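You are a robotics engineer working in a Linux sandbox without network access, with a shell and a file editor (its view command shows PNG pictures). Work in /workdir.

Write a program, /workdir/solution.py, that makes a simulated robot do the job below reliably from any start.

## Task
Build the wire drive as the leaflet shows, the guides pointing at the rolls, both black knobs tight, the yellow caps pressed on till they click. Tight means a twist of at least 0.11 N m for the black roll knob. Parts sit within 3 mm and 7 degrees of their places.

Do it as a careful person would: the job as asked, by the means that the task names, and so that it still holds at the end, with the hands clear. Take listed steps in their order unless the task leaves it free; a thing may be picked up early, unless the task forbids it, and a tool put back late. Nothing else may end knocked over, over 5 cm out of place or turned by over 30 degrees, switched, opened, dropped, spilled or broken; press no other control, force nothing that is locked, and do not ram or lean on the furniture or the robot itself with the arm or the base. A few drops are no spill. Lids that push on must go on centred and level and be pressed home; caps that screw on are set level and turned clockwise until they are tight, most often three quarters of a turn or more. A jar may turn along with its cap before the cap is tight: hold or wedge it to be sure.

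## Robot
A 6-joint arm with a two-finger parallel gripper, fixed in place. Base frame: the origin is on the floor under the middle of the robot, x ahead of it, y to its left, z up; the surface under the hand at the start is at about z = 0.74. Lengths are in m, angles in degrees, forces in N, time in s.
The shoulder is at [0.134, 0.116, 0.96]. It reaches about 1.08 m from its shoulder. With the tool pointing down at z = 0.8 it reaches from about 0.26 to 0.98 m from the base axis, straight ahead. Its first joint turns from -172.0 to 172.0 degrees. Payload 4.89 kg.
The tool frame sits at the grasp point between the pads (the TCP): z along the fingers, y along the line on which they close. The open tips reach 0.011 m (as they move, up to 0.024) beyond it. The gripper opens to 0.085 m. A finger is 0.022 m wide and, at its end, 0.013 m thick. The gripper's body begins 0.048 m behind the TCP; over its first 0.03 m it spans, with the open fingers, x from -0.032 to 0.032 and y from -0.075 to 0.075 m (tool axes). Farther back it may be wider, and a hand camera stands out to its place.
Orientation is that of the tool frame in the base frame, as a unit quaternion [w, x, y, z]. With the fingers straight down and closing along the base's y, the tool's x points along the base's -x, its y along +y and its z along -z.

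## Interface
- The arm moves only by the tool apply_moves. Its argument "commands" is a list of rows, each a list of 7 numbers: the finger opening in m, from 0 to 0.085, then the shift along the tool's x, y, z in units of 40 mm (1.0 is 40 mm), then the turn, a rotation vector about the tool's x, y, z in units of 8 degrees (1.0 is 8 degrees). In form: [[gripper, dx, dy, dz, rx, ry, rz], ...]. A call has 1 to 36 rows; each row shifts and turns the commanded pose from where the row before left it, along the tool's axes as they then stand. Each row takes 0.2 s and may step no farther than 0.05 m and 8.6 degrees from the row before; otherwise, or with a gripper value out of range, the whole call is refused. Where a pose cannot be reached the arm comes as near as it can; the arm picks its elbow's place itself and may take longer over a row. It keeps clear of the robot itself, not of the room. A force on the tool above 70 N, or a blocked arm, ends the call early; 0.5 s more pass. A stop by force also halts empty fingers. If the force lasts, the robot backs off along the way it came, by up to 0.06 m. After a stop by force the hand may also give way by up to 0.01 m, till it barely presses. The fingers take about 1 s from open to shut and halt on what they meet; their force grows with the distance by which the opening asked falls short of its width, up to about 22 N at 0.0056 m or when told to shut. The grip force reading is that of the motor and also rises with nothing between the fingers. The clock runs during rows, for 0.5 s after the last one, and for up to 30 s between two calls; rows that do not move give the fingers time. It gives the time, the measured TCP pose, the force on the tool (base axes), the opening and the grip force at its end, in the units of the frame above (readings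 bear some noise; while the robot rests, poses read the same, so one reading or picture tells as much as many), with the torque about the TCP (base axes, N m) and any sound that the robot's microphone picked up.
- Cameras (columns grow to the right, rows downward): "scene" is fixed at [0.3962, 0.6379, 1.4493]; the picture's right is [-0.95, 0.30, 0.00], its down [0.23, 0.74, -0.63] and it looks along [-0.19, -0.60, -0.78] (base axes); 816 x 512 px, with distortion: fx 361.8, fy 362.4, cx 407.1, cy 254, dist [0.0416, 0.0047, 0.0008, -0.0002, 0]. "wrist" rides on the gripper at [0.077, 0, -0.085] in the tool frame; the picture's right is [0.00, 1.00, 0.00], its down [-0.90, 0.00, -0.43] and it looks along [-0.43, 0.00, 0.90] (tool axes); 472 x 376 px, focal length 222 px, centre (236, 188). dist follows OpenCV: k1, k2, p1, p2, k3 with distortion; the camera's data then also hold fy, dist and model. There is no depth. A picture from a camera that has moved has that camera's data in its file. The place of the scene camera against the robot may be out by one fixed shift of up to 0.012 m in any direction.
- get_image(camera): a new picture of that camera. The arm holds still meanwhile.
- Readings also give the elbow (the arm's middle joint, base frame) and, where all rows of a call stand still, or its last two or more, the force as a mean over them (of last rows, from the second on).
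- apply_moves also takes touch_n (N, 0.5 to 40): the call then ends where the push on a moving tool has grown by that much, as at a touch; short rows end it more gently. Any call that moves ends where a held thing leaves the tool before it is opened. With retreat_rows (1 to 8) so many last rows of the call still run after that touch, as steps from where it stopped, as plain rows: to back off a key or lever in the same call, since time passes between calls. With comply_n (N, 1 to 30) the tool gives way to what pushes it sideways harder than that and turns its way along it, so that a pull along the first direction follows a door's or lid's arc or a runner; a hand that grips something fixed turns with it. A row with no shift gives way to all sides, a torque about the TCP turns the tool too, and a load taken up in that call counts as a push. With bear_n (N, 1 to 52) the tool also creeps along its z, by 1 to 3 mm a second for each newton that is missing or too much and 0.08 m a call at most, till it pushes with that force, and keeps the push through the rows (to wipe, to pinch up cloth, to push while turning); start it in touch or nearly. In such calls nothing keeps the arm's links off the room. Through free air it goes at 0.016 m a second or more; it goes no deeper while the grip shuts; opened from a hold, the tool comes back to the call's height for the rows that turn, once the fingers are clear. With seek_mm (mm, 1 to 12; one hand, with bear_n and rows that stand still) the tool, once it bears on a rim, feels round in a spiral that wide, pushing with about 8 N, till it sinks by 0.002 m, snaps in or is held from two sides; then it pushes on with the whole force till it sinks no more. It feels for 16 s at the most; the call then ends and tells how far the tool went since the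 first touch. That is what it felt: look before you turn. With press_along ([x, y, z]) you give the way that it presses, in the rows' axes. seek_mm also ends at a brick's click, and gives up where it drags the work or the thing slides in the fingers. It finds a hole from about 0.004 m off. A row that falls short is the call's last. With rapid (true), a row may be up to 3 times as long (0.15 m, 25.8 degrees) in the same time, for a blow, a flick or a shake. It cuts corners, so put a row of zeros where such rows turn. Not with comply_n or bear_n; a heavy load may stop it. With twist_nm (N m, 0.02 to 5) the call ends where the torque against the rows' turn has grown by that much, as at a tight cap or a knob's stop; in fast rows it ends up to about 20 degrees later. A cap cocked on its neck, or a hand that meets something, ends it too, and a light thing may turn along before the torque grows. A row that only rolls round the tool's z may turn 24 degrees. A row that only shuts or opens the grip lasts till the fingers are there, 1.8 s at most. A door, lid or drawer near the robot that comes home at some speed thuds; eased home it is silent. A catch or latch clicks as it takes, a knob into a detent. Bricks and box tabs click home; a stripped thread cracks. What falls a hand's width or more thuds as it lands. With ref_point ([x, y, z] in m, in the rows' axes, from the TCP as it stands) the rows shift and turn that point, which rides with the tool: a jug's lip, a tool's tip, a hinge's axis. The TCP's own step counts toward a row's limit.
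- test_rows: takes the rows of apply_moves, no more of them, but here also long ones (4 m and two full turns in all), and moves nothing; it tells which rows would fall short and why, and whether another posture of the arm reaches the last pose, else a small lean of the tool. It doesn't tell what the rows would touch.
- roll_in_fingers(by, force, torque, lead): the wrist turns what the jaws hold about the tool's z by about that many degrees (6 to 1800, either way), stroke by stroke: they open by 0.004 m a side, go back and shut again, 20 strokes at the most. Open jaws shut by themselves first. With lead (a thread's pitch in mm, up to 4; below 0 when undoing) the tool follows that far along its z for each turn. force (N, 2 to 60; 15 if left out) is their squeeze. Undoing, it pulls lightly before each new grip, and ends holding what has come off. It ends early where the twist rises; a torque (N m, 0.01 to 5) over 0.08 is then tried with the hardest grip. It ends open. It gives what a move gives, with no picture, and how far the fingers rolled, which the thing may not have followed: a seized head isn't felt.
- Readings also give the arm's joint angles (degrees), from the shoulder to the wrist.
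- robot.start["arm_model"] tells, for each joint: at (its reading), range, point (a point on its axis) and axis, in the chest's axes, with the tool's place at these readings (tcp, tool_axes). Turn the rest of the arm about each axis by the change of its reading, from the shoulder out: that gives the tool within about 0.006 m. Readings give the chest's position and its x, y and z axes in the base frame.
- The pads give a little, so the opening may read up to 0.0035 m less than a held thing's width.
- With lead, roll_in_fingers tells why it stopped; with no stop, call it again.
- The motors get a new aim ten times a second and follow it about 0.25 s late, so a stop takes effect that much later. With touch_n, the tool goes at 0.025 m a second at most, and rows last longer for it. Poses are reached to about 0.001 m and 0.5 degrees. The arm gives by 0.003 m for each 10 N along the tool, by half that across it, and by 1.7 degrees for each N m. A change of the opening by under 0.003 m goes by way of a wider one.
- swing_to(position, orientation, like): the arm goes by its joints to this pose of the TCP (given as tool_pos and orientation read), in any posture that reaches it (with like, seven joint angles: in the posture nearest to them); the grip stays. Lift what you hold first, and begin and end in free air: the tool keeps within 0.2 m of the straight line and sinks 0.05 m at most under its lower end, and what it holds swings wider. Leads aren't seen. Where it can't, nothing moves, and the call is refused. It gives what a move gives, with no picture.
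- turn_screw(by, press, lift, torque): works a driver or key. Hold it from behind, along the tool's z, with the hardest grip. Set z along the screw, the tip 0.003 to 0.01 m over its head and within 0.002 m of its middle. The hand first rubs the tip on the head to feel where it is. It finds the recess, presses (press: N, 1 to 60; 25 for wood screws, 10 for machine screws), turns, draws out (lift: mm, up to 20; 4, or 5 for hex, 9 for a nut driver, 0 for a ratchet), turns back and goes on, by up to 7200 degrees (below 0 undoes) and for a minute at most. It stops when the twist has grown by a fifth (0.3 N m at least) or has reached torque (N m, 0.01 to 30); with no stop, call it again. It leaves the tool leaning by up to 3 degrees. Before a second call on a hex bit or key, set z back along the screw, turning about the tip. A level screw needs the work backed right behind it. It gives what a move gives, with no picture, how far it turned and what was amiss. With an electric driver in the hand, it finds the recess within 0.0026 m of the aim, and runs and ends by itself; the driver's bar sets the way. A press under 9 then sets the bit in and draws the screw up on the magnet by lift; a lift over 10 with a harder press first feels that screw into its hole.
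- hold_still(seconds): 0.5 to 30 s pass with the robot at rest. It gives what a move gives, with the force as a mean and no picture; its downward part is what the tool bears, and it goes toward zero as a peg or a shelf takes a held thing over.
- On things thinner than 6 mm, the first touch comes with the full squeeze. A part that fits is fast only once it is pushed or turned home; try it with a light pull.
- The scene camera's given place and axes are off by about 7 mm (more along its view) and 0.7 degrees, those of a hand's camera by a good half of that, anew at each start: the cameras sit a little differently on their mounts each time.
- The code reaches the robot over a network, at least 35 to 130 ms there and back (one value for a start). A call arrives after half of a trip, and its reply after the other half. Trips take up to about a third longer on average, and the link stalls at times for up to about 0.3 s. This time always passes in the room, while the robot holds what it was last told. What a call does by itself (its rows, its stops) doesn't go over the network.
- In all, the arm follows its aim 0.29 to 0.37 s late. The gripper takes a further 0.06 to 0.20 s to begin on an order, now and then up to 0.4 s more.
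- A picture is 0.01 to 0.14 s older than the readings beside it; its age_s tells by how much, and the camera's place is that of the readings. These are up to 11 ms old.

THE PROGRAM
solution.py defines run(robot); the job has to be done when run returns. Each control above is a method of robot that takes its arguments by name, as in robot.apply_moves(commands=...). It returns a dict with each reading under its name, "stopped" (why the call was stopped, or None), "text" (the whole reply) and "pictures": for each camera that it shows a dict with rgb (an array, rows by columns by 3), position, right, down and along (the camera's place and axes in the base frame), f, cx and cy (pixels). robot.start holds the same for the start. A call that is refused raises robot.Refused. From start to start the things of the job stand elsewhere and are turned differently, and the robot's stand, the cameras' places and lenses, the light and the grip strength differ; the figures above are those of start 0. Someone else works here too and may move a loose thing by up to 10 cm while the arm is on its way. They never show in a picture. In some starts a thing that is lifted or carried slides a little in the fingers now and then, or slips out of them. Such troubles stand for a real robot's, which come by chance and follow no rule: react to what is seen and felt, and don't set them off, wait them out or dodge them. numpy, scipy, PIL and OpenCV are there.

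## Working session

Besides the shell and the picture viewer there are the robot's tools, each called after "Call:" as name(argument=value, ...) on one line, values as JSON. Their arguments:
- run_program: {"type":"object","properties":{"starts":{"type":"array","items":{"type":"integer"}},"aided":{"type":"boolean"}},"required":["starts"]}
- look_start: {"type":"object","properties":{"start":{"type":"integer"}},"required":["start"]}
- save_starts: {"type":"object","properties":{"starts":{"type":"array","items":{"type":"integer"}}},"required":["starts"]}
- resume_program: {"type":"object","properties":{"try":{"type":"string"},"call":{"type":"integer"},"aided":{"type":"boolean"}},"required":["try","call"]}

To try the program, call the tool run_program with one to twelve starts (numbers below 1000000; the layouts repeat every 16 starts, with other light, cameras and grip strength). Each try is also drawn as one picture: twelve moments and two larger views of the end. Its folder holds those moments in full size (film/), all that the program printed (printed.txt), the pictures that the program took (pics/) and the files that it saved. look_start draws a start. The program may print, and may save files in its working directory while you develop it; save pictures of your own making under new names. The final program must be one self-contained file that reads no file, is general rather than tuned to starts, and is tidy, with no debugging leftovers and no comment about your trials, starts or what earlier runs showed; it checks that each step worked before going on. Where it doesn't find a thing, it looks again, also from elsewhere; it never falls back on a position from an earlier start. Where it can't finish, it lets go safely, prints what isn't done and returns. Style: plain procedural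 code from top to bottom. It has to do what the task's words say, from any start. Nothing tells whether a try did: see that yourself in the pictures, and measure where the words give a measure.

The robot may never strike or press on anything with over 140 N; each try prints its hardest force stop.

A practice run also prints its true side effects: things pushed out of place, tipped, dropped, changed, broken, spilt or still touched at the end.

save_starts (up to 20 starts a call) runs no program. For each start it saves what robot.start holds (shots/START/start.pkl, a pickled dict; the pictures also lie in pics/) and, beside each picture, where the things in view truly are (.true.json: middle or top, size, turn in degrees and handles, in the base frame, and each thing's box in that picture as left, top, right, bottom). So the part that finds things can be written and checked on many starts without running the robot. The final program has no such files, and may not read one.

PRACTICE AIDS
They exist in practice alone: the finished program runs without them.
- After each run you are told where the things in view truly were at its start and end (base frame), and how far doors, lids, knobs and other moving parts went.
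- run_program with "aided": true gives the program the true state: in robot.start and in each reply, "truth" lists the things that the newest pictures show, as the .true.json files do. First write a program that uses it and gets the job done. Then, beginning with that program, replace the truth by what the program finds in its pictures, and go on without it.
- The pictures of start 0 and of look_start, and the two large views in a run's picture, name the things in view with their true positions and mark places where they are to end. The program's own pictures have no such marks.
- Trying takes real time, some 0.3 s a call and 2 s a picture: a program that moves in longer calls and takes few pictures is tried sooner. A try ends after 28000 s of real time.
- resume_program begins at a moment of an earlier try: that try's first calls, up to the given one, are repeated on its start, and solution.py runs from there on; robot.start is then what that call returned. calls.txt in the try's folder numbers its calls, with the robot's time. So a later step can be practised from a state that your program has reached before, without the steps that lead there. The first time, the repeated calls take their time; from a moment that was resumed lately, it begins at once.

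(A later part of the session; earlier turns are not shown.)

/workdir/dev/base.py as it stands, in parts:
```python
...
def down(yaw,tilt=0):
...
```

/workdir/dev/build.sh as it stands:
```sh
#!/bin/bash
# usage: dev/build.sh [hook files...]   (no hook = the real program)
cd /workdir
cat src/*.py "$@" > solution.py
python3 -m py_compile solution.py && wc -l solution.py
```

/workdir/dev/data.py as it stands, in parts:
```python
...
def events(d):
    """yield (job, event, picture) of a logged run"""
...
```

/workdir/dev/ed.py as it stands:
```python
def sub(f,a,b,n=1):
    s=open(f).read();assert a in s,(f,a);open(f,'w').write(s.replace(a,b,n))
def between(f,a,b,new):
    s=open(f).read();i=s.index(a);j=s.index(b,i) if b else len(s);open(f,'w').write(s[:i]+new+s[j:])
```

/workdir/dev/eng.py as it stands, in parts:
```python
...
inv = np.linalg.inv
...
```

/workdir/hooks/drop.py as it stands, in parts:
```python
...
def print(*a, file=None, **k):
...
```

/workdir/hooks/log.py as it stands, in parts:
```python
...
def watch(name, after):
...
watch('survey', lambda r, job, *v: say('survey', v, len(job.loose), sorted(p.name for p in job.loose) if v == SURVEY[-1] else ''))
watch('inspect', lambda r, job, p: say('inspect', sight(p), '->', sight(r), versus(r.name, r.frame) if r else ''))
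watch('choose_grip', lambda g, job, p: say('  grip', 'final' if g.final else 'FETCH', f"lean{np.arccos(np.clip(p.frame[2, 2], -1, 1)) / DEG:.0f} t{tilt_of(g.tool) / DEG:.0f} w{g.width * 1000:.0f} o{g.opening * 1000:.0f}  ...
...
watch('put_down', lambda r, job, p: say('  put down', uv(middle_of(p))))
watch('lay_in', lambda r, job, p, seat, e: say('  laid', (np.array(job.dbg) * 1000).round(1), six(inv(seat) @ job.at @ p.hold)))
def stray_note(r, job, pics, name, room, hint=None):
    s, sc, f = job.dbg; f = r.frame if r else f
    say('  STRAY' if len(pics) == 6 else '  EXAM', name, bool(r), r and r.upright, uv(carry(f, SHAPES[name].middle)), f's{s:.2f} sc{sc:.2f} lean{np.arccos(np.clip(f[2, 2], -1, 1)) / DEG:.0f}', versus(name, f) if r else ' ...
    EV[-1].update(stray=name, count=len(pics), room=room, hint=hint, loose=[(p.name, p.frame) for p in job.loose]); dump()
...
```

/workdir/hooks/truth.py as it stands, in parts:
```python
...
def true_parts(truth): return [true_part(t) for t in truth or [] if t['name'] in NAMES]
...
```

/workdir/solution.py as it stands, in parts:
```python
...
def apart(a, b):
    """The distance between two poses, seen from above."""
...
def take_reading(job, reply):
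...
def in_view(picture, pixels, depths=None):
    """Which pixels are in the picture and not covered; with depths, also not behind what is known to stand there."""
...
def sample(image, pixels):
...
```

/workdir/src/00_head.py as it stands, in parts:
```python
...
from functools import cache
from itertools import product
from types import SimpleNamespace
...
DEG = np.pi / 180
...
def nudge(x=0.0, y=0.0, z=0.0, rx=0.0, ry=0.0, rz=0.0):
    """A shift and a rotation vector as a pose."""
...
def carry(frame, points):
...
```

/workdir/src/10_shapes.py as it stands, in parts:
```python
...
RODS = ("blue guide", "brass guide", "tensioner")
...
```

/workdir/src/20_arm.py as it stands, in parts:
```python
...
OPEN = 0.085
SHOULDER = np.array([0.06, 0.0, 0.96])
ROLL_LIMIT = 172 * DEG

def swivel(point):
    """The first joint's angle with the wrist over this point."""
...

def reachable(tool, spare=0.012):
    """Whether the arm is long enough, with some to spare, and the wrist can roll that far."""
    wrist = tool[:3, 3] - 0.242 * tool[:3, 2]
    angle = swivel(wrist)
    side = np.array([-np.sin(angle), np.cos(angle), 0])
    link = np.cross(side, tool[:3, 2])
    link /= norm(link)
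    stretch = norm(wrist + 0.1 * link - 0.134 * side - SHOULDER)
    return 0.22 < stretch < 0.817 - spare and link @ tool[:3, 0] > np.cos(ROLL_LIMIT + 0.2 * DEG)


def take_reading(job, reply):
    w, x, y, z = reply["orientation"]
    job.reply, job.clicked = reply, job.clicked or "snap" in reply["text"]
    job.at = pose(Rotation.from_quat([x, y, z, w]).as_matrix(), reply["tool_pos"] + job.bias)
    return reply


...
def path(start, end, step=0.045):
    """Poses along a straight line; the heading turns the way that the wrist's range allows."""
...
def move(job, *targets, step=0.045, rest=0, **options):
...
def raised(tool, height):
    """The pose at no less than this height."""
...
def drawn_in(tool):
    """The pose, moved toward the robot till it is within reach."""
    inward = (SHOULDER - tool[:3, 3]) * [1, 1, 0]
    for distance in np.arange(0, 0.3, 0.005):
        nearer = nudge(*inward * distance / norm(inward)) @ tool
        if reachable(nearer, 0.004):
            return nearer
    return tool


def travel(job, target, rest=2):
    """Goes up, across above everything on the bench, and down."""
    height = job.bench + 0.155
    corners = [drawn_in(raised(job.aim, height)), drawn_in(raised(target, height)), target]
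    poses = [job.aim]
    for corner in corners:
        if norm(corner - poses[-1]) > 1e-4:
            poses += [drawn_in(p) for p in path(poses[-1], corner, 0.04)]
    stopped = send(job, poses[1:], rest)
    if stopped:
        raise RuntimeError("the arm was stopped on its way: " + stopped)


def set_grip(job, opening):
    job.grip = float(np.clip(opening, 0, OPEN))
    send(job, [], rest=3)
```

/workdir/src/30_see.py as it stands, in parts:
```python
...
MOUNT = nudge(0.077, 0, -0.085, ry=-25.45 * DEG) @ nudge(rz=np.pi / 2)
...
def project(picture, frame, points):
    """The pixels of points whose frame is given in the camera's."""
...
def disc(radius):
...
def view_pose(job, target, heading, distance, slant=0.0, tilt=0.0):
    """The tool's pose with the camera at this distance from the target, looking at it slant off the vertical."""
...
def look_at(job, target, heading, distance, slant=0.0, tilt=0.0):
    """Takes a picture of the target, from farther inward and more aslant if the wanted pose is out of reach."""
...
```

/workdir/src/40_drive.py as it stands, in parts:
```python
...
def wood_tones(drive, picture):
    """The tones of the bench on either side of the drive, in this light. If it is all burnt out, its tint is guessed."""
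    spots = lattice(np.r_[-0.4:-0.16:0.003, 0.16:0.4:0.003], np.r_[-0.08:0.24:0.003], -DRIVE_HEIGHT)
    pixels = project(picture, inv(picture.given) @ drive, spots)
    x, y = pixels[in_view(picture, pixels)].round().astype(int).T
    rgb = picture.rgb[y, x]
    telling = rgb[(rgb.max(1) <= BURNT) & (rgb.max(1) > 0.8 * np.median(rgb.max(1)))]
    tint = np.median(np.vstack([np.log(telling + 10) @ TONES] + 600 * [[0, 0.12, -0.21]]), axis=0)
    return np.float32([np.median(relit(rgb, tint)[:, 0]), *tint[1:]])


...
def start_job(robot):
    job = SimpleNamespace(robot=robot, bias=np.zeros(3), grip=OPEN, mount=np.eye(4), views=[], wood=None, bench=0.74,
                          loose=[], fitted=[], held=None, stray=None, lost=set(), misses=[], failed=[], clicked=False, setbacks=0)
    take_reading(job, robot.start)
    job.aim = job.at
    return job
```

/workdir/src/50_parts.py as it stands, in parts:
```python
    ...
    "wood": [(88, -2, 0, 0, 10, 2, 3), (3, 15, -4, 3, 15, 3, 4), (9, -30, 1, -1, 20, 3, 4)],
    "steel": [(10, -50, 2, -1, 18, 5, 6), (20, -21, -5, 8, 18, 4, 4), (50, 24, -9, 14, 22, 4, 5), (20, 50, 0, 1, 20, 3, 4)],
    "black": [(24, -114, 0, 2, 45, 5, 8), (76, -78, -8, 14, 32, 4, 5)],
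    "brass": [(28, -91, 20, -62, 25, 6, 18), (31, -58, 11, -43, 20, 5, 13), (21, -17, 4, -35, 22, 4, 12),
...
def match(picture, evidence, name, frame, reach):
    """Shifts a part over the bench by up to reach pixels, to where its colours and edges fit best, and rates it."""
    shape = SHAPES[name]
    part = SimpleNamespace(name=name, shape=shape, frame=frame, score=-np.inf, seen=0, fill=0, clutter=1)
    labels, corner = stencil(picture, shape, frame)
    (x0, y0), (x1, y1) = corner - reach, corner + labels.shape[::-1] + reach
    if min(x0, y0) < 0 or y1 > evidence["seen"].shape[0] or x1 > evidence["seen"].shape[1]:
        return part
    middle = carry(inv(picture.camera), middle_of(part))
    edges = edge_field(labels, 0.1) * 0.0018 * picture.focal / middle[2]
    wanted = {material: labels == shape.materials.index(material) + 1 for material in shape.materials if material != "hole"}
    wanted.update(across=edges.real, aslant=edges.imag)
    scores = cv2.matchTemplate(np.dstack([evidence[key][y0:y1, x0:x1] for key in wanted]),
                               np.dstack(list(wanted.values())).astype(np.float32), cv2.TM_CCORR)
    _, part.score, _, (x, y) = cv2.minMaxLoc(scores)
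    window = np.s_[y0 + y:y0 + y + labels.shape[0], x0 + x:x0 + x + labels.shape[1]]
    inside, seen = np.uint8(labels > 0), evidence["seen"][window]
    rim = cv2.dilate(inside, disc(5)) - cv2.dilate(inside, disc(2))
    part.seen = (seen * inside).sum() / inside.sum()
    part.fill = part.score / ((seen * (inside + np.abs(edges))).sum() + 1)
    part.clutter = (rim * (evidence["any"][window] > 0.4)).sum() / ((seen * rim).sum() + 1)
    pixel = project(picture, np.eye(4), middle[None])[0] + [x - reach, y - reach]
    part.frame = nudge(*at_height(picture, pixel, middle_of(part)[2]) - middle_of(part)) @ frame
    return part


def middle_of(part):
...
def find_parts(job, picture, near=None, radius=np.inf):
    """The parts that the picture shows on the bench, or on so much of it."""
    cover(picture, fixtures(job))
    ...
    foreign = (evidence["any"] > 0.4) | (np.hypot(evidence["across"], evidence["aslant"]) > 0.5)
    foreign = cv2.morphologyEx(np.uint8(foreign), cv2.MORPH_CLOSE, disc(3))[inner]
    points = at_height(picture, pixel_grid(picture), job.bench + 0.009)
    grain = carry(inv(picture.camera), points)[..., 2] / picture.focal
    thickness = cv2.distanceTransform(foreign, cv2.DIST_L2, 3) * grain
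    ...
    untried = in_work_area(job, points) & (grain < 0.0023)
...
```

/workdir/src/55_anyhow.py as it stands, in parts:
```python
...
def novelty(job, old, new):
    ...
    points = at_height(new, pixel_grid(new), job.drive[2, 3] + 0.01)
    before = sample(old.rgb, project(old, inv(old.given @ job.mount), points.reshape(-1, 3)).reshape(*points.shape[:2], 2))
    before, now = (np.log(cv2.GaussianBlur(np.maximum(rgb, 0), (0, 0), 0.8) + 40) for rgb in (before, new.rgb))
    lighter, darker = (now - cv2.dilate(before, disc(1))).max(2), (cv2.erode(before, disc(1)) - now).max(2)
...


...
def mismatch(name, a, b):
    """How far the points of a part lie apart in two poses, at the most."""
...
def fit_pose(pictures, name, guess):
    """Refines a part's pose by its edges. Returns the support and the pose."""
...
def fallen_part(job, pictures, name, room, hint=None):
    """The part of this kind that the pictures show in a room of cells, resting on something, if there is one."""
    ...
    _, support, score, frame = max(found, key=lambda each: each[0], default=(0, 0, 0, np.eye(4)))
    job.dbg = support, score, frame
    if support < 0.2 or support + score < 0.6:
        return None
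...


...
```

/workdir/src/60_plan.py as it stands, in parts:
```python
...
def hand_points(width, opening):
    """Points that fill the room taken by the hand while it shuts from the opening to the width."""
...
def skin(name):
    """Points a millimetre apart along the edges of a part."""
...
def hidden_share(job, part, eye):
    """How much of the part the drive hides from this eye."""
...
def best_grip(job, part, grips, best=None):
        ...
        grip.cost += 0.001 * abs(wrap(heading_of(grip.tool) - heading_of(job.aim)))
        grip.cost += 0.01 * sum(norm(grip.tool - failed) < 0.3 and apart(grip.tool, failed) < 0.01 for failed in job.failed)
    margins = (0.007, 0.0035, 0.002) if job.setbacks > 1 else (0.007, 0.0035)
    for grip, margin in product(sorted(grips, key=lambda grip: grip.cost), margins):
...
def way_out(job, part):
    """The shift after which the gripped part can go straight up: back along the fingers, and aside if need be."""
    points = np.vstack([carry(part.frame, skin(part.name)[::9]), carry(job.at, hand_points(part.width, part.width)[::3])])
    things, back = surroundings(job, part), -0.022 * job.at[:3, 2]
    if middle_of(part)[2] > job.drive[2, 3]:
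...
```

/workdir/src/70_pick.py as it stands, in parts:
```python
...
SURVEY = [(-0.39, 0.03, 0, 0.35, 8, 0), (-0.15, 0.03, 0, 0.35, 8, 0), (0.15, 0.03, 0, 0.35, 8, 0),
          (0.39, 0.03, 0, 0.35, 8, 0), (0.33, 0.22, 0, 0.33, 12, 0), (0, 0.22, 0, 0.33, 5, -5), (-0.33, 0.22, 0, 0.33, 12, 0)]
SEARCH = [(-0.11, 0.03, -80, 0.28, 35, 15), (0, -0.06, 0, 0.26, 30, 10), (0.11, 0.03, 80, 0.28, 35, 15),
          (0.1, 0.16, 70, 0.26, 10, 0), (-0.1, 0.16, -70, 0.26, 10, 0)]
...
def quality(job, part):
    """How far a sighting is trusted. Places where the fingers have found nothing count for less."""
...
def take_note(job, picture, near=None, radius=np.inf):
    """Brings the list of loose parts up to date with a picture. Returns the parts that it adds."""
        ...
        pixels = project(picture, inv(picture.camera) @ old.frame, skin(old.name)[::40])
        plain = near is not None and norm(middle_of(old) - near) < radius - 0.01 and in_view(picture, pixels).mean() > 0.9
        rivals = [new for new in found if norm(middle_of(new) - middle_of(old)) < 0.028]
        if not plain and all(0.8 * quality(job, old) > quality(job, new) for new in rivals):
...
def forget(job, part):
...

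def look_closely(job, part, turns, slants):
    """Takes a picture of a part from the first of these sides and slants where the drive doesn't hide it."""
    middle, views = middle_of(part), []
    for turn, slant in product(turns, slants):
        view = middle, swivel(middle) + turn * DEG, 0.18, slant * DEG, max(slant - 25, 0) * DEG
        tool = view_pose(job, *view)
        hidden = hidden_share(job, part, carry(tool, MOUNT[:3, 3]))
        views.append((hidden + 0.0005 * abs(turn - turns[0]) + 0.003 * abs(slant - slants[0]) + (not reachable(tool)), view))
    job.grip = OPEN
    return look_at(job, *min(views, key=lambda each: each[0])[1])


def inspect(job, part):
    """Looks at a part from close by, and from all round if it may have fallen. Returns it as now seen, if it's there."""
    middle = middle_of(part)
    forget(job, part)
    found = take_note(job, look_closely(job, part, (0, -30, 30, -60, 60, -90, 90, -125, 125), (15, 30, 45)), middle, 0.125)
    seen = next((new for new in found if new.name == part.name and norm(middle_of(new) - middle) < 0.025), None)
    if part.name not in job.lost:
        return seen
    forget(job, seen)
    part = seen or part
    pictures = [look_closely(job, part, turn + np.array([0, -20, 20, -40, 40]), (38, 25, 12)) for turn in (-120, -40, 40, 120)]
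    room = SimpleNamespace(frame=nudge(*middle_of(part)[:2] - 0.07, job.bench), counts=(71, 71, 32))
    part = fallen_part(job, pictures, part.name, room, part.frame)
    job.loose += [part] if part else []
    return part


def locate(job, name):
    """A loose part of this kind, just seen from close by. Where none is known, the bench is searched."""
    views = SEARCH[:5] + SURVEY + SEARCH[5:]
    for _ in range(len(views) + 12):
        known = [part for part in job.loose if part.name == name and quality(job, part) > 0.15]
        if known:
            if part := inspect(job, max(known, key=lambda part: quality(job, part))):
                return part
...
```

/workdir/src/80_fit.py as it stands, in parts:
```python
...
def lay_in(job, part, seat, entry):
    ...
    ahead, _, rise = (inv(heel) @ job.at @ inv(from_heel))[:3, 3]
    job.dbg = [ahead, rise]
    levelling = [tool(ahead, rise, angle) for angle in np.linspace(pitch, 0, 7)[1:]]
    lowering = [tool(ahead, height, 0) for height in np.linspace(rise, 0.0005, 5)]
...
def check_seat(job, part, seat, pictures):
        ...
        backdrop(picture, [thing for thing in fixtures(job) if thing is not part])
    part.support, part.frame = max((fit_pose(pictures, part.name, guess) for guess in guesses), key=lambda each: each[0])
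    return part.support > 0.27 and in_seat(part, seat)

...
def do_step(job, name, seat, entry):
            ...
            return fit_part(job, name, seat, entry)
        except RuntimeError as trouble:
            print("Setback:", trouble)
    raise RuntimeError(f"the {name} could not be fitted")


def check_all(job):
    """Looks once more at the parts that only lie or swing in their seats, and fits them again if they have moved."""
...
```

```bash
cd /workdir && export OMP_NUM_THREADS=1 && python3 dev/dbg.py runs/021_start104 345; tail -5 runs/022_start121/log.txt; tail -3 runs/022_start121/calls.txt | cut -c1-600
```

```text
345 ['inspect', 'look_closely', 'look_at']
   blob 540 (91, 231) roll True f0.17 c0.00 v0.72 s0.25 [359. 142. -66.]
   blob 1354 (237, 127) tensioner True f0.27 c0.13 v0.52 s0.28 [106.  54. -65.]
   blob 748 (435, 255) knob True f0.44 c0.53 v0.25 s0.52 [-64. 345. -63.]
   blob 581 (447, 288) gear True f0.81 c0.22 v0.30 s0.47 [-109.  400.  -61.]
   blob 309 (253, 311) roll True f0.20 c0.21 v1.00 s0.23 [183. 343. -66.]
1009.8 #314 survey (-0.35, -0.04, -5, 0.26, 15, 0) 11 
1016.3 #316 survey (-0.15, -0.04, -5, 0.26, 15, 0) 12 
1044.1 #326   EXAM gear False None [-109.  231.  -63.] s0.39 sc-0.12 lean0 
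1044.1 #326 inspect gear [-109.  230.] f0.48 s0.39 c0.00 v1.00 q4.7 -> None 
1060.0 #328 survey (0.15, -0.04, -5, 0.26, 15, 0) 12 
333 1075.6 s apply_moves
334 1075.6 s get_image
335 1077.8 s apply_moves
```

View /workdir/v/a.png

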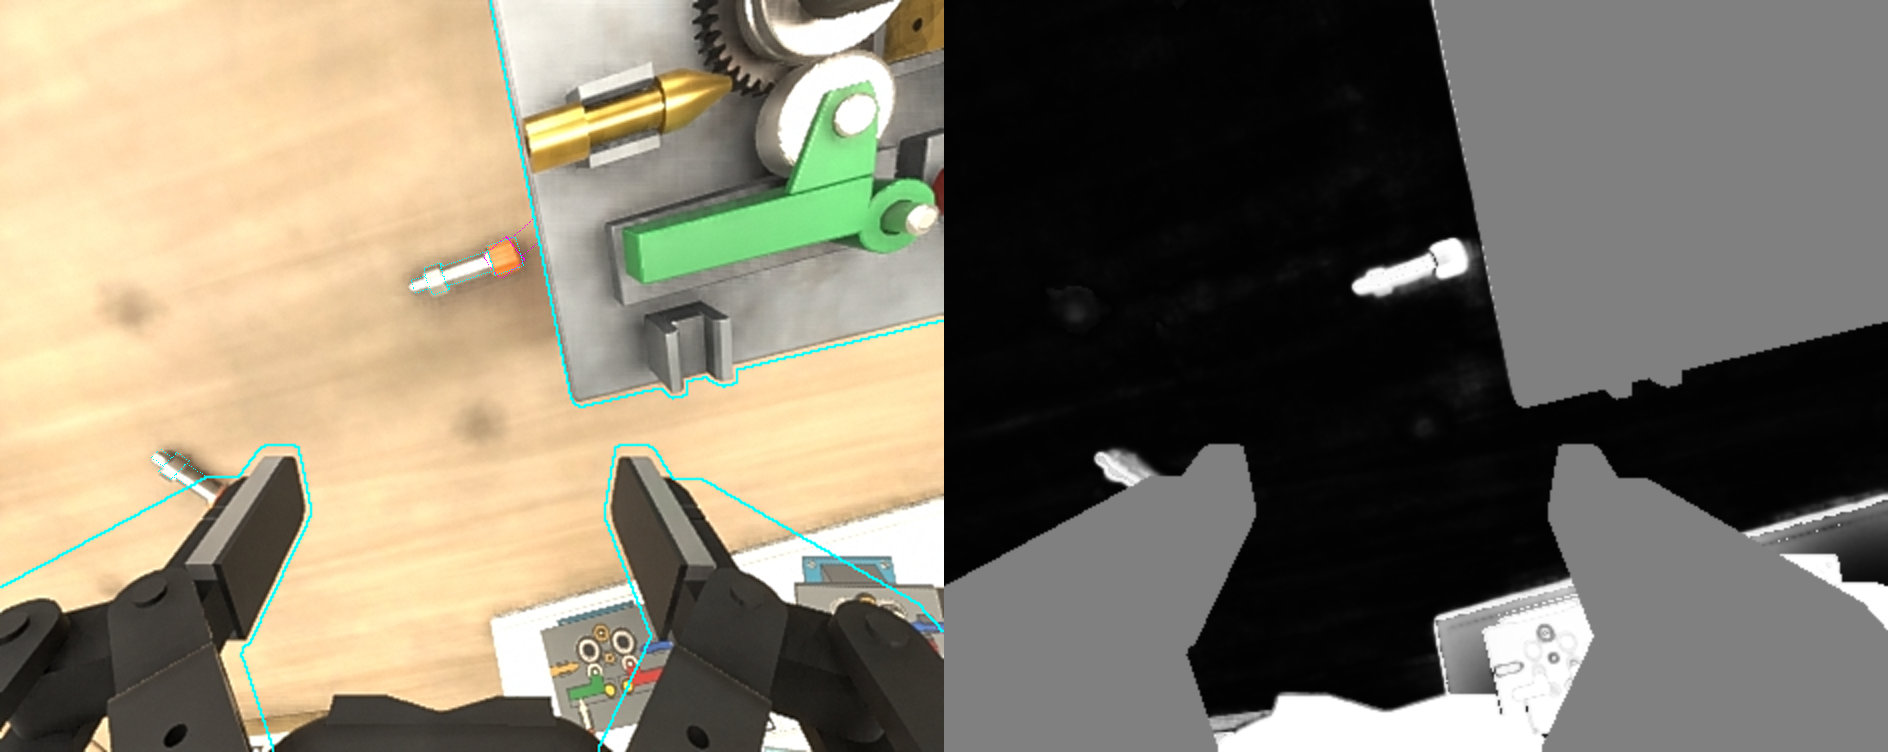

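```bash
cd /workdir && export OMP_NUM_THREADS=1 && cat > dev/t28.py <<'E'
exec(open('/workdir/dev/data.py').read())
# replay close looks: is the nearest true part found?
n=0;bad=[];ex=[]
for d in sys.argv[1:]:
    for job,e in events(d):
        if e['tags'][-3:]==['inspect','look_closely','look_at']:
            pic=e['pic']();T=[t for t in true_parts(e['truth']) if t.frame[2,3]<.76 and t.tilt<10 or t.name in RODS and t.frame[2,3]<.76]
            if not T: continue
            off=lambda t:norm(project(pic,inv(pic.camera),middle_of(t)[None])[0]-[236,150])
            t=min(T,key=off)
            if off(t)>70: continue
            P=take_note(job,pic,middle_of(t),.125);n+=1
            p=next((p for p in P if p.name==t.name and norm(middle_of(p)-middle_of(t))<.02),None)
            if not p or mismatch(p.name,p.frame,t.frame)>.005: bad.append(f"{d[5:]}#{e['n']}:{t.name}{'~' if p else ''}")
            ex+=[f"{d[5:]}#{e['n']}:{p.name}" for p in P if quality(job,p)>2 and not any(u.name==p.name and norm(middle_of(u)-middle_of(p))<.02 for u in true_parts(e['truth']))]
print(n,len(bad),' '.join(bad));print('extra',len(ex),' '.join(ex))
E
(time python3 dev/t28.py runs/021_* > /tmp/a1.txt) 2>&1 | grep real & (python3 dev/t28.py runs/022_* > /tmp/a2.txt) ; wait; cat /tmp/a1.txt /tmp/a2.txt
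```

```text
real	3m49.605s
265 1 021_start104#345:tensioner
extra 0 
309 3 022_start112#251:brass guide 022_start112#253:brass guide 022_start112#442:tensioner~
extra 0 
```

```bash
cd /workdir && export OMP_NUM_THREADS=1 && python3 - <<'E'
exec(open('dev/ed.py').read())
sub('src/50_parts.py','''    foreign = cv2.morphologyEx(np.uint8(foreign), cv2.MORPH_CLOSE, disc(3))[inner]
''','''    foreign = cv2.morphologyEx(np.uint8(foreign), cv2.MORPH_CLOSE, disc(3))[inner]
    foreign = cv2.morphologyEx(foreign, cv2.MORPH_OPEN, disc(1)) * ~cv2.dilate(np.uint8(picture.covered), disc(2)).astype(bool)
''')
E
dev/build.sh; (python3 dev/t28.py runs/021_* > /tmp/a1.txt) & (python3 dev/t28.py runs/022_* > /tmp/a2.txt) ; wait; cat /tmp/a1.txt /tmp/a2.txt
```

```text
1685 solution.py
265 1 021_start99#175:blue guide~
extra 0 
309 3 022_start112#251:brass guide 022_start112#253:brass guide 022_start112#442:tensioner~
extra 0 
```

```bash
cd /workdir && export OMP_NUM_THREADS=1 && python3 dev/dbg.py runs/021_start99 175 runs/022_start112 251 442; grep -n "#17[3-9]" runs/021_start99/log.txt; grep -n "#2[45][0-9]\|#44[0-4]" runs/022_start112/log.txt | cut -c1-220
```

```text
175 ['inspect', 'look_closely', 'look_at']
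   blob 1226 (301, 319) gear True f0.56 c0.59 v0.96 s0.20 [-374.  433.  -61.]
   blob 2795 (143, 134) red arm True f0.76 c0.03 v1.00 s0.64 [-208.   99.  -63.]
   blob 417 (272, 71) cap True f0.78 c0.00 v1.00 s0.60 [-346.   50.  -66.]
   blob 955 (234, 131) blue guide True f0.68 c0.09 v1.00 s0.46 [-305.  100.  -65.]
   blob 379 (461, 263) dog hole True f0.29 c0.07 v0.17 s0.00 [-608.  286.  -72.]
251 ['inspect', 'look_closely', 'look_at']
   blob 3395 (339, 123) green arm True f0.68 c0.07 v1.00 s0.58 [206.  43. -63.]
   blob 241 (7, 287) roll True f0.20 c0.18 v0.60 s0.17 [-309. -264.  -66.]
442 ['inspect', 'look_closely', 'look_at']
   blob 253 (179, 367) gear True f0.55 c0.27 v0.75 s0.14 [670. 348. -61.]
   blob 313 (296, 187) cap True f0.78 c0.00 v1.00 s0.65 [315. 149. -66.]
   blob 912 (236, 137) tensioner True f0.49 c0.01 v1.00 s0.33 [332.  63. -65.]
77: 329.9 #173   SEAT roll True s0.65 mm1.4 [ 0.3 -0.3  0.9 -0.4] true-est(tool) [-0.4  0.8 -0.6] dyaw 0 tilt=0
78: 329.9 #173 DONE roll cpu 57
79: 333.5 #175 inspect blue guide [-302.  102.] f0.85 s0.62 c0.00 v1.00 q11.4 -> blue guide [-302.  102.] f0.80 s0.64 c0.04 v1.00 q12.2 true-est(tool) [-0.2  2.  -0.1] dyaw -1 tilt=0
80: 333.5 #175   grip final lean0 t0 w14 o28 m15
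81: 340.0 #177   follow True true-est(tool) [-1.  -0.9 -0.1] dyaw 0 tilt=0
100: 461.0 #240   STRAY brass guide False None [  19. -630. -812.] s0.00 sc0.00 lean0 
101: 473.8 #242 survey (-0.11, 0.03, -80, 0.28, 35, 15) 8 
102: 478.6 #244 survey (0, -0.06, 0, 0.26, 30, 10) 8 
103: 486.2 #246 survey (0.11, 0.03, 80, 0.28, 35, 15) 9 
104: 514.7 #257   EXAM brass guide True True [109.  19. -65.] s0.49 sc0.68 lean0 true-est(tool) [ 0.  -0.1 -1.5] dyaw -1 tilt=101
105: 514.7 #257 inspect brass guide [109.  19.] f0.64 s0.45 c0.00 v1.00 q7.7 -> brass guide [109.  19.] f0.60 s0.49 c0.00 v1.00 q9.3 true-est(tool) [ 0.  -0.1 -1.5] dyaw -1 tilt=101
106: 514.7 #257   grip FETCH lean0 t38 w56 o70 m-2
107: 545.5 #259   follow True true-est(tool) [-0.3  0.3 -1.6] dyaw -1 tilt=101
184:1199.2 #440   SEAT tensioner True s0.51 mm1.9 [ 0.6  0.2 -0.2  1. ] true-est(tool) [ 1.1 -0.7 -0.4] dyaw -0 tilt=0
185:1199.2 #440 DONE tensioner cpu 137
186:1203.4 #442 inspect tensioner [332.  63.] f0.54 s0.39 c0.00 v1.00 q6.2 -> tensioner [332.  63.] f0.49 s0.33 c0.01 v1.00 q5.0 true-est(tool) [-2.3 -2.6  0.1] dyaw 5 tilt=0
187:1203.4 #442   grip final lean0 t0 w15 o29 m16
188:1207.7 #444   follow True true-est(tool) [ 0.1 -1.1  0.1] dyaw 2 tilt=0
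```

View /workdir/v/a.png

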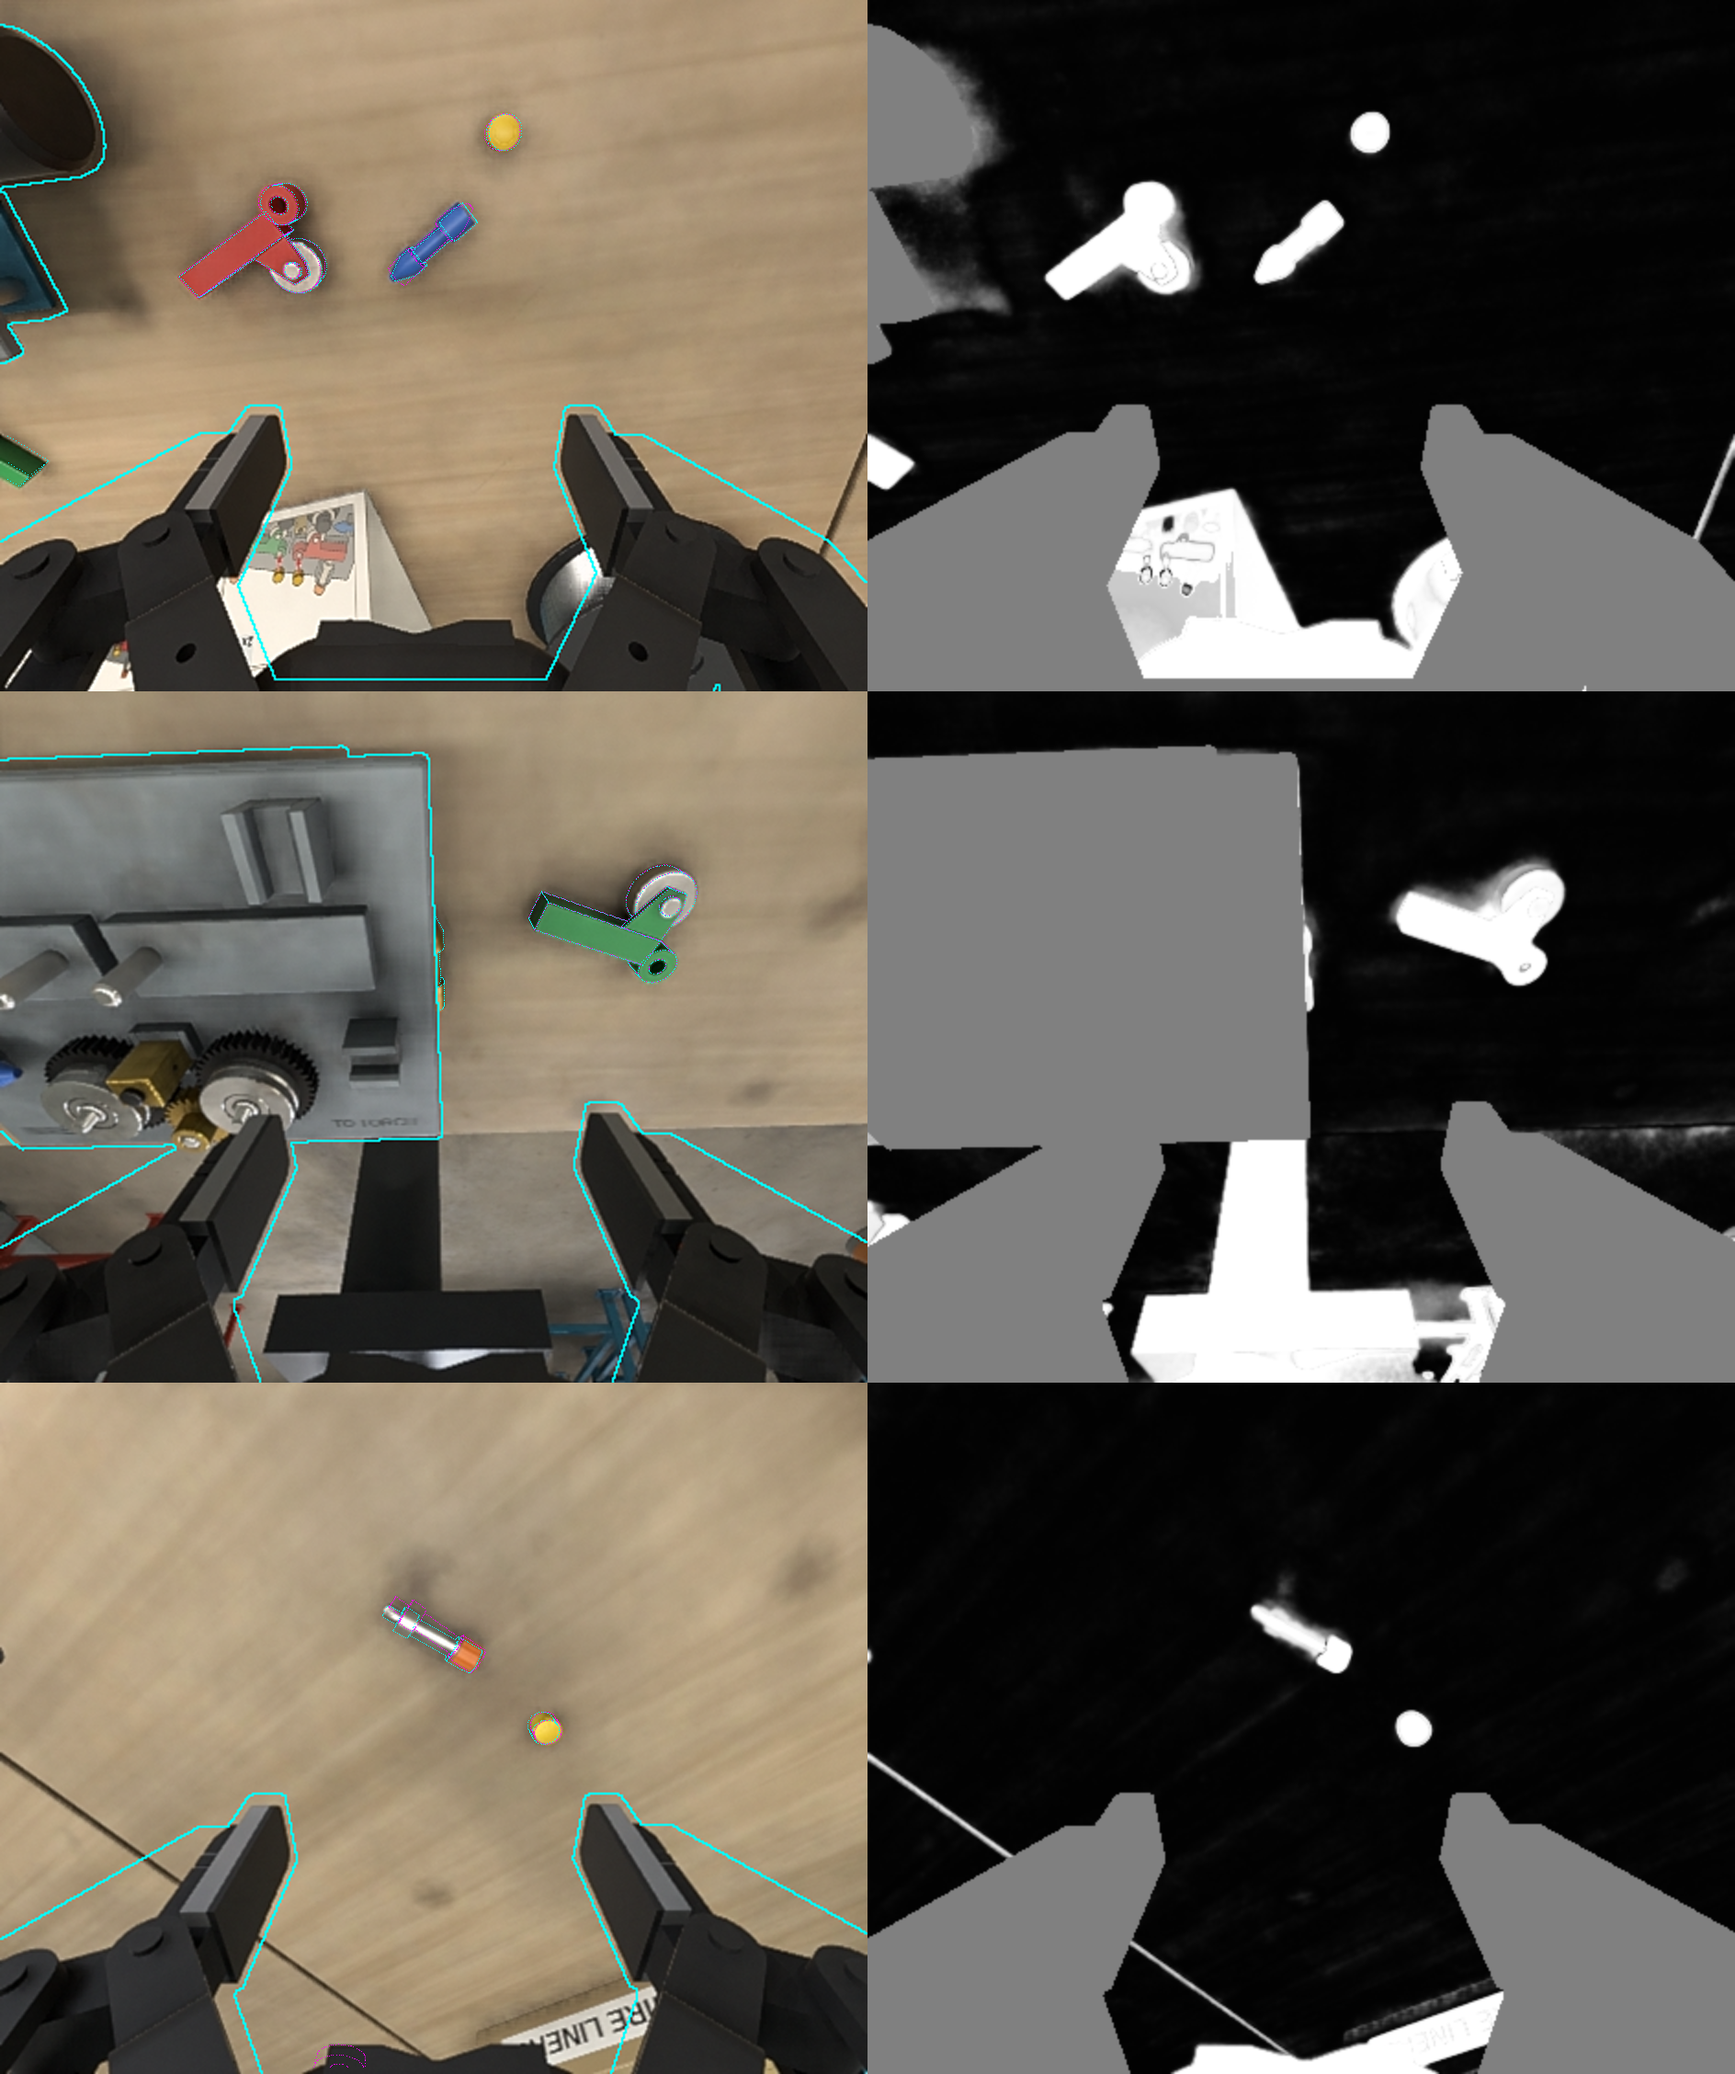

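```bash
cd /workdir && export OMP_NUM_THREADS=1 && python3 - <<'E'
exec(open('dev/ed.py').read())
between('src/20_arm.py','def reachable','def take_reading','''def posture(tool):
    """How far the arm is stretched to reach a pose, and how far its wrist is rolled."""
    wrist = tool[:3, 3] - 0.242 * tool[:3, 2]
    angle = swivel(wrist)
    side = np.array([-np.sin(angle), np.cos(angle), 0])
    link = np.cross(side, tool[:3, 2])
    link /= norm(link)
    return norm(wrist + 0.1 * link - 0.134 * side - SHOULDER), np.arccos(np.clip(link @ tool[:3, 0], -1, 1))


def reachable(tool, spare=0.012):
    stretch, roll = posture(tool)
    return 0.22 < stretch < ARM_LENGTH - spare and roll < ROLL_LIMIT


''')
sub('src/20_arm.py','ROLL_LIMIT = 172 * DEG','ARM_LENGTH = 0.817\nROLL_LIMIT = 172 * DEG')
sub('src/20_arm.py','        if reachable(nearer, 0.004):','        if posture(nearer)[0] < ARM_LENGTH - 0.004:')
between('src/20_arm.py','def travel','def set_grip','''def travel(job, target):
    """Goes up, across above everything on the bench, and down."""
    height, poses = job.bench + 0.155, [job.aim]
    for corner in (drawn_in(raised(job.aim, height)), drawn_in(raised(target, height)), target):
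        if norm(corner - poses[-1]) > 1e-4:
            poses += [drawn_in(tool) for tool in path(poses[-1], corner, 0.04)]
    if stopped := move(job, *poses[1:], step=0.049, rest=2):
        raise RuntimeError("the arm was stopped on its way: " + stopped)


''')
between('src/70_pick.py','def look_closely','def locate','''def look_closely(job, part, turns, slants):
    """Takes a picture of a part from the first of these sides and slants where the drive doesn't hide it."""
    middle, views = middle_of(part), []
    for turn, slant in product(turns, slants):
        view = middle, swivel(middle) + turn * DEG, 0.18, slant * DEG, max(slant - 25, 0) * DEG
        tool = view_pose(job, *view)
        flaw = hidden_share(job, part, carry(tool, MOUNT[:3, 3])) + (not reachable(tool))
        views.append((flaw + 0.0005 * abs(turn - turns[0]) + 0.003 * abs(slant - slants[0]), view))
    job.grip = OPEN
    return look_at(job, *min(views, key=lambda each: each[0])[1])


def inspect(job, part, side):
    """Looks at a part from close by, and from all round if it may have fallen. Returns it as now seen, or None."""
    middle = middle_of(part)
    forget(job, part)
    picture = look_closely(job, part, (side, 0, -30, 30, -60, 60, -90, 90, -125, 125), (15, 30, 45))
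    found = take_note(job, picture, middle, 0.125)
    seen = next((new for new in found if new.name == part.name and norm(middle_of(new) - middle) < 0.025), None)
    if part.name not in job.lost:
        return seen
    forget(job, seen)
    part, asides = seen or part, np.array([0, -20, 20, -40, 40])
    pictures = [look_closely(job, part, turn + asides, (38, 25, 12)) for turn in (-120, -40, 40, 120)]
    room = SimpleNamespace(frame=nudge(*middle_of(part)[:2] - 0.07, job.bench), counts=(71, 71, 32))
    part = fallen_part(job, pictures, part.name, room, part.frame)
    job.loose += [part] if part else []
    return part


''')
sub('src/70_pick.py','''    views = SEARCH[:5] + SURVEY + SEARCH[5:]
''','''    views, sides = SEARCH[:5] + SURVEY + SEARCH[5:], cycle((0, 0, 60, -60))
''')
sub('src/70_pick.py','key=lambda part: quality(job, part))):','key=lambda part: quality(job, part)), next(sides)):')
sub('src/00_head.py','import product','import cycle, product')
sub('src/80_fit.py','''        except RuntimeError as trouble:
            print("Setback:", trouble)
''','''        except RuntimeError as trouble:
            print("Setback:", trouble)
        except job.robot.Refused as trouble:
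            print("Refused:", trouble)
            job.aim = job.at
''')
sub('src/80_fit.py','    job.dbg = [ahead, rise]\n','')
sub('src/55_anyhow.py','    job.dbg = support, score, frame\n','')
sub('hooks/log.py',"watch('inspect', lambda r, job, p:","watch('inspect', lambda r, job, p, side:")
sub('hooks/log.py',"(np.array(job.dbg) * 1000).round(1), ","")
sub('hooks/log.py',"s, sc, f = job.dbg; f = r.frame if r else f","s, sc, f = (r.support, 0, r.frame) if r else (0, 0, np.eye(4))")
E
grep -n "travel(.*rest" src/*.py; dev/build.sh; awk 'length>120{print FILENAME": "FNR": "length}' src/*.py
```

```text
1689 solution.py
src/40_drive.py: 50: 121
src/40_drive.py: 108: 130
src/50_parts.py: 6: 124
src/50_parts.py: 111: 124
src/50_parts.py: 199: 127
src/55_anyhow.py: 24: 123
src/60_plan.py: 145: 124
src/60_plan.py: 168: 122
src/70_pick.py: 5: 126
src/70_pick.py: 25: 122
src/80_fit.py: 163: 121
```

```bash
cd /workdir && export OMP_NUM_THREADS=1 && python3 - <<'E'
exec(open('dev/ed.py').read())
sub('src/40_drive.py','"""The tones of the bench on either side of the drive, in this light. If it is all burnt out, its tint is guessed."""','"""The tones of the bench beside the drive, in this light. If it is all burnt out, its tint is that of beech."""')
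between('src/40_drive.py','    job = SimpleNamespace(robot=robot','    take_reading(job, robot.start)','''    job = SimpleNamespace(robot=robot, bias=np.zeros(3), grip=OPEN, mount=np.eye(4), views=[], wood=None, bench=0.74,
                          loose=[], fitted=[], held=None, stray=None, lost=set(), misses=[], failed=[],
                          clicked=False, setbacks=0)
''')
sub('src/50_parts.py','(50, 24, -9, 14, 22, 4, 5), (20, 50','(50, 24, -9, 14, 22, 4, 5),\n              (20, 50')
sub('src/50_parts.py','''    wanted = {material: labels == shape.materials.index(material) + 1 for material in shape.materials if material != "hole"}
''','''    wanted = {key: labels == shape.materials.index(key) + 1 for key in shape.materials if key != "hole"}
''')
sub('src/50_parts.py','''    foreign = cv2.morphologyEx(foreign, cv2.MORPH_OPEN, disc(1)) * ~cv2.dilate(np.uint8(picture.covered), disc(2)).astype(bool)
''','''    foreign = cv2.morphologyEx(foreign, cv2.MORPH_OPEN, disc(1)) * cv2.erode(np.uint8(~picture.covered), disc(2))
''')
sub('src/55_anyhow.py','''    before = sample(old.rgb, project(old, inv(old.given @ job.mount), points.reshape(-1, 3)).reshape(*points.shape[:2], 2))
''','''    pixels = project(old, inv(old.given @ job.mount), points.reshape(-1, 3))
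    before = sample(old.rgb, pixels.reshape(*points.shape[:2], 2))
''')
sub('src/60_plan.py','''        grip.cost += 0.01 * sum(norm(grip.tool - failed) < 0.3 and apart(grip.tool, failed) < 0.01 for failed in job.failed)
''','''        grip.cost += 0.01 * sum(norm(grip.tool - tool) < 0.3 and apart(grip.tool, tool) < 0.01 for tool in job.failed)
''')
sub('src/60_plan.py','''    points = np.vstack([carry(part.frame, skin(part.name)[::9]), carry(job.at, hand_points(part.width, part.width)[::3])])
''','''    hand = carry(job.at, hand_points(part.width, part.width)[::3])
    points = np.vstack([carry(part.frame, skin(part.name)[::9]), hand])
''')
sub('src/70_pick.py',''', (0, 0.22, 0, 0.33, 5, -5), (-0.33''',''', (0, 0.22, 0, 0.33, 5, -5),
          (-0.33''')
sub('src/70_pick.py','''        plain = near is not None and norm(middle_of(old) - near) < radius - 0.01 and in_view(picture, pixels).mean() > 0.9
''','''        sought = near is not None and norm(middle_of(old) - near) < radius - 0.01
        plain = sought and in_view(picture, pixels).mean() > 0.9
''')
sub('src/80_fit.py','''    part.support, part.frame = max((fit_pose(pictures, part.name, guess) for guess in guesses), key=lambda each: each[0])
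''','''    fits = [fit_pose(pictures, part.name, guess) for guess in guesses]
    part.support, part.frame = max(fits, key=lambda each: each[0])
''')
E
dev/build.sh; awk 'length>120{print FILENAME": "FNR": "length}' src/*.py; python3 dev/t24.py runs/022_start11[1-4] ; grep -n "dbg\|truth\|pickle" solution.py
```

```text
1696 solution.py
runs/022_start111 [ 5.24  0.11 -0.17] true q min 3.6 []
runs/022_start112 [ 5.07  0.11 -0.21] true q min 2.4 []
runs/022_start113 [ 5.09  0.16 -0.23] true q min 7.4 []
runs/022_start114 [ 5.24  0.06 -0.11] true q min 5.5 []
```

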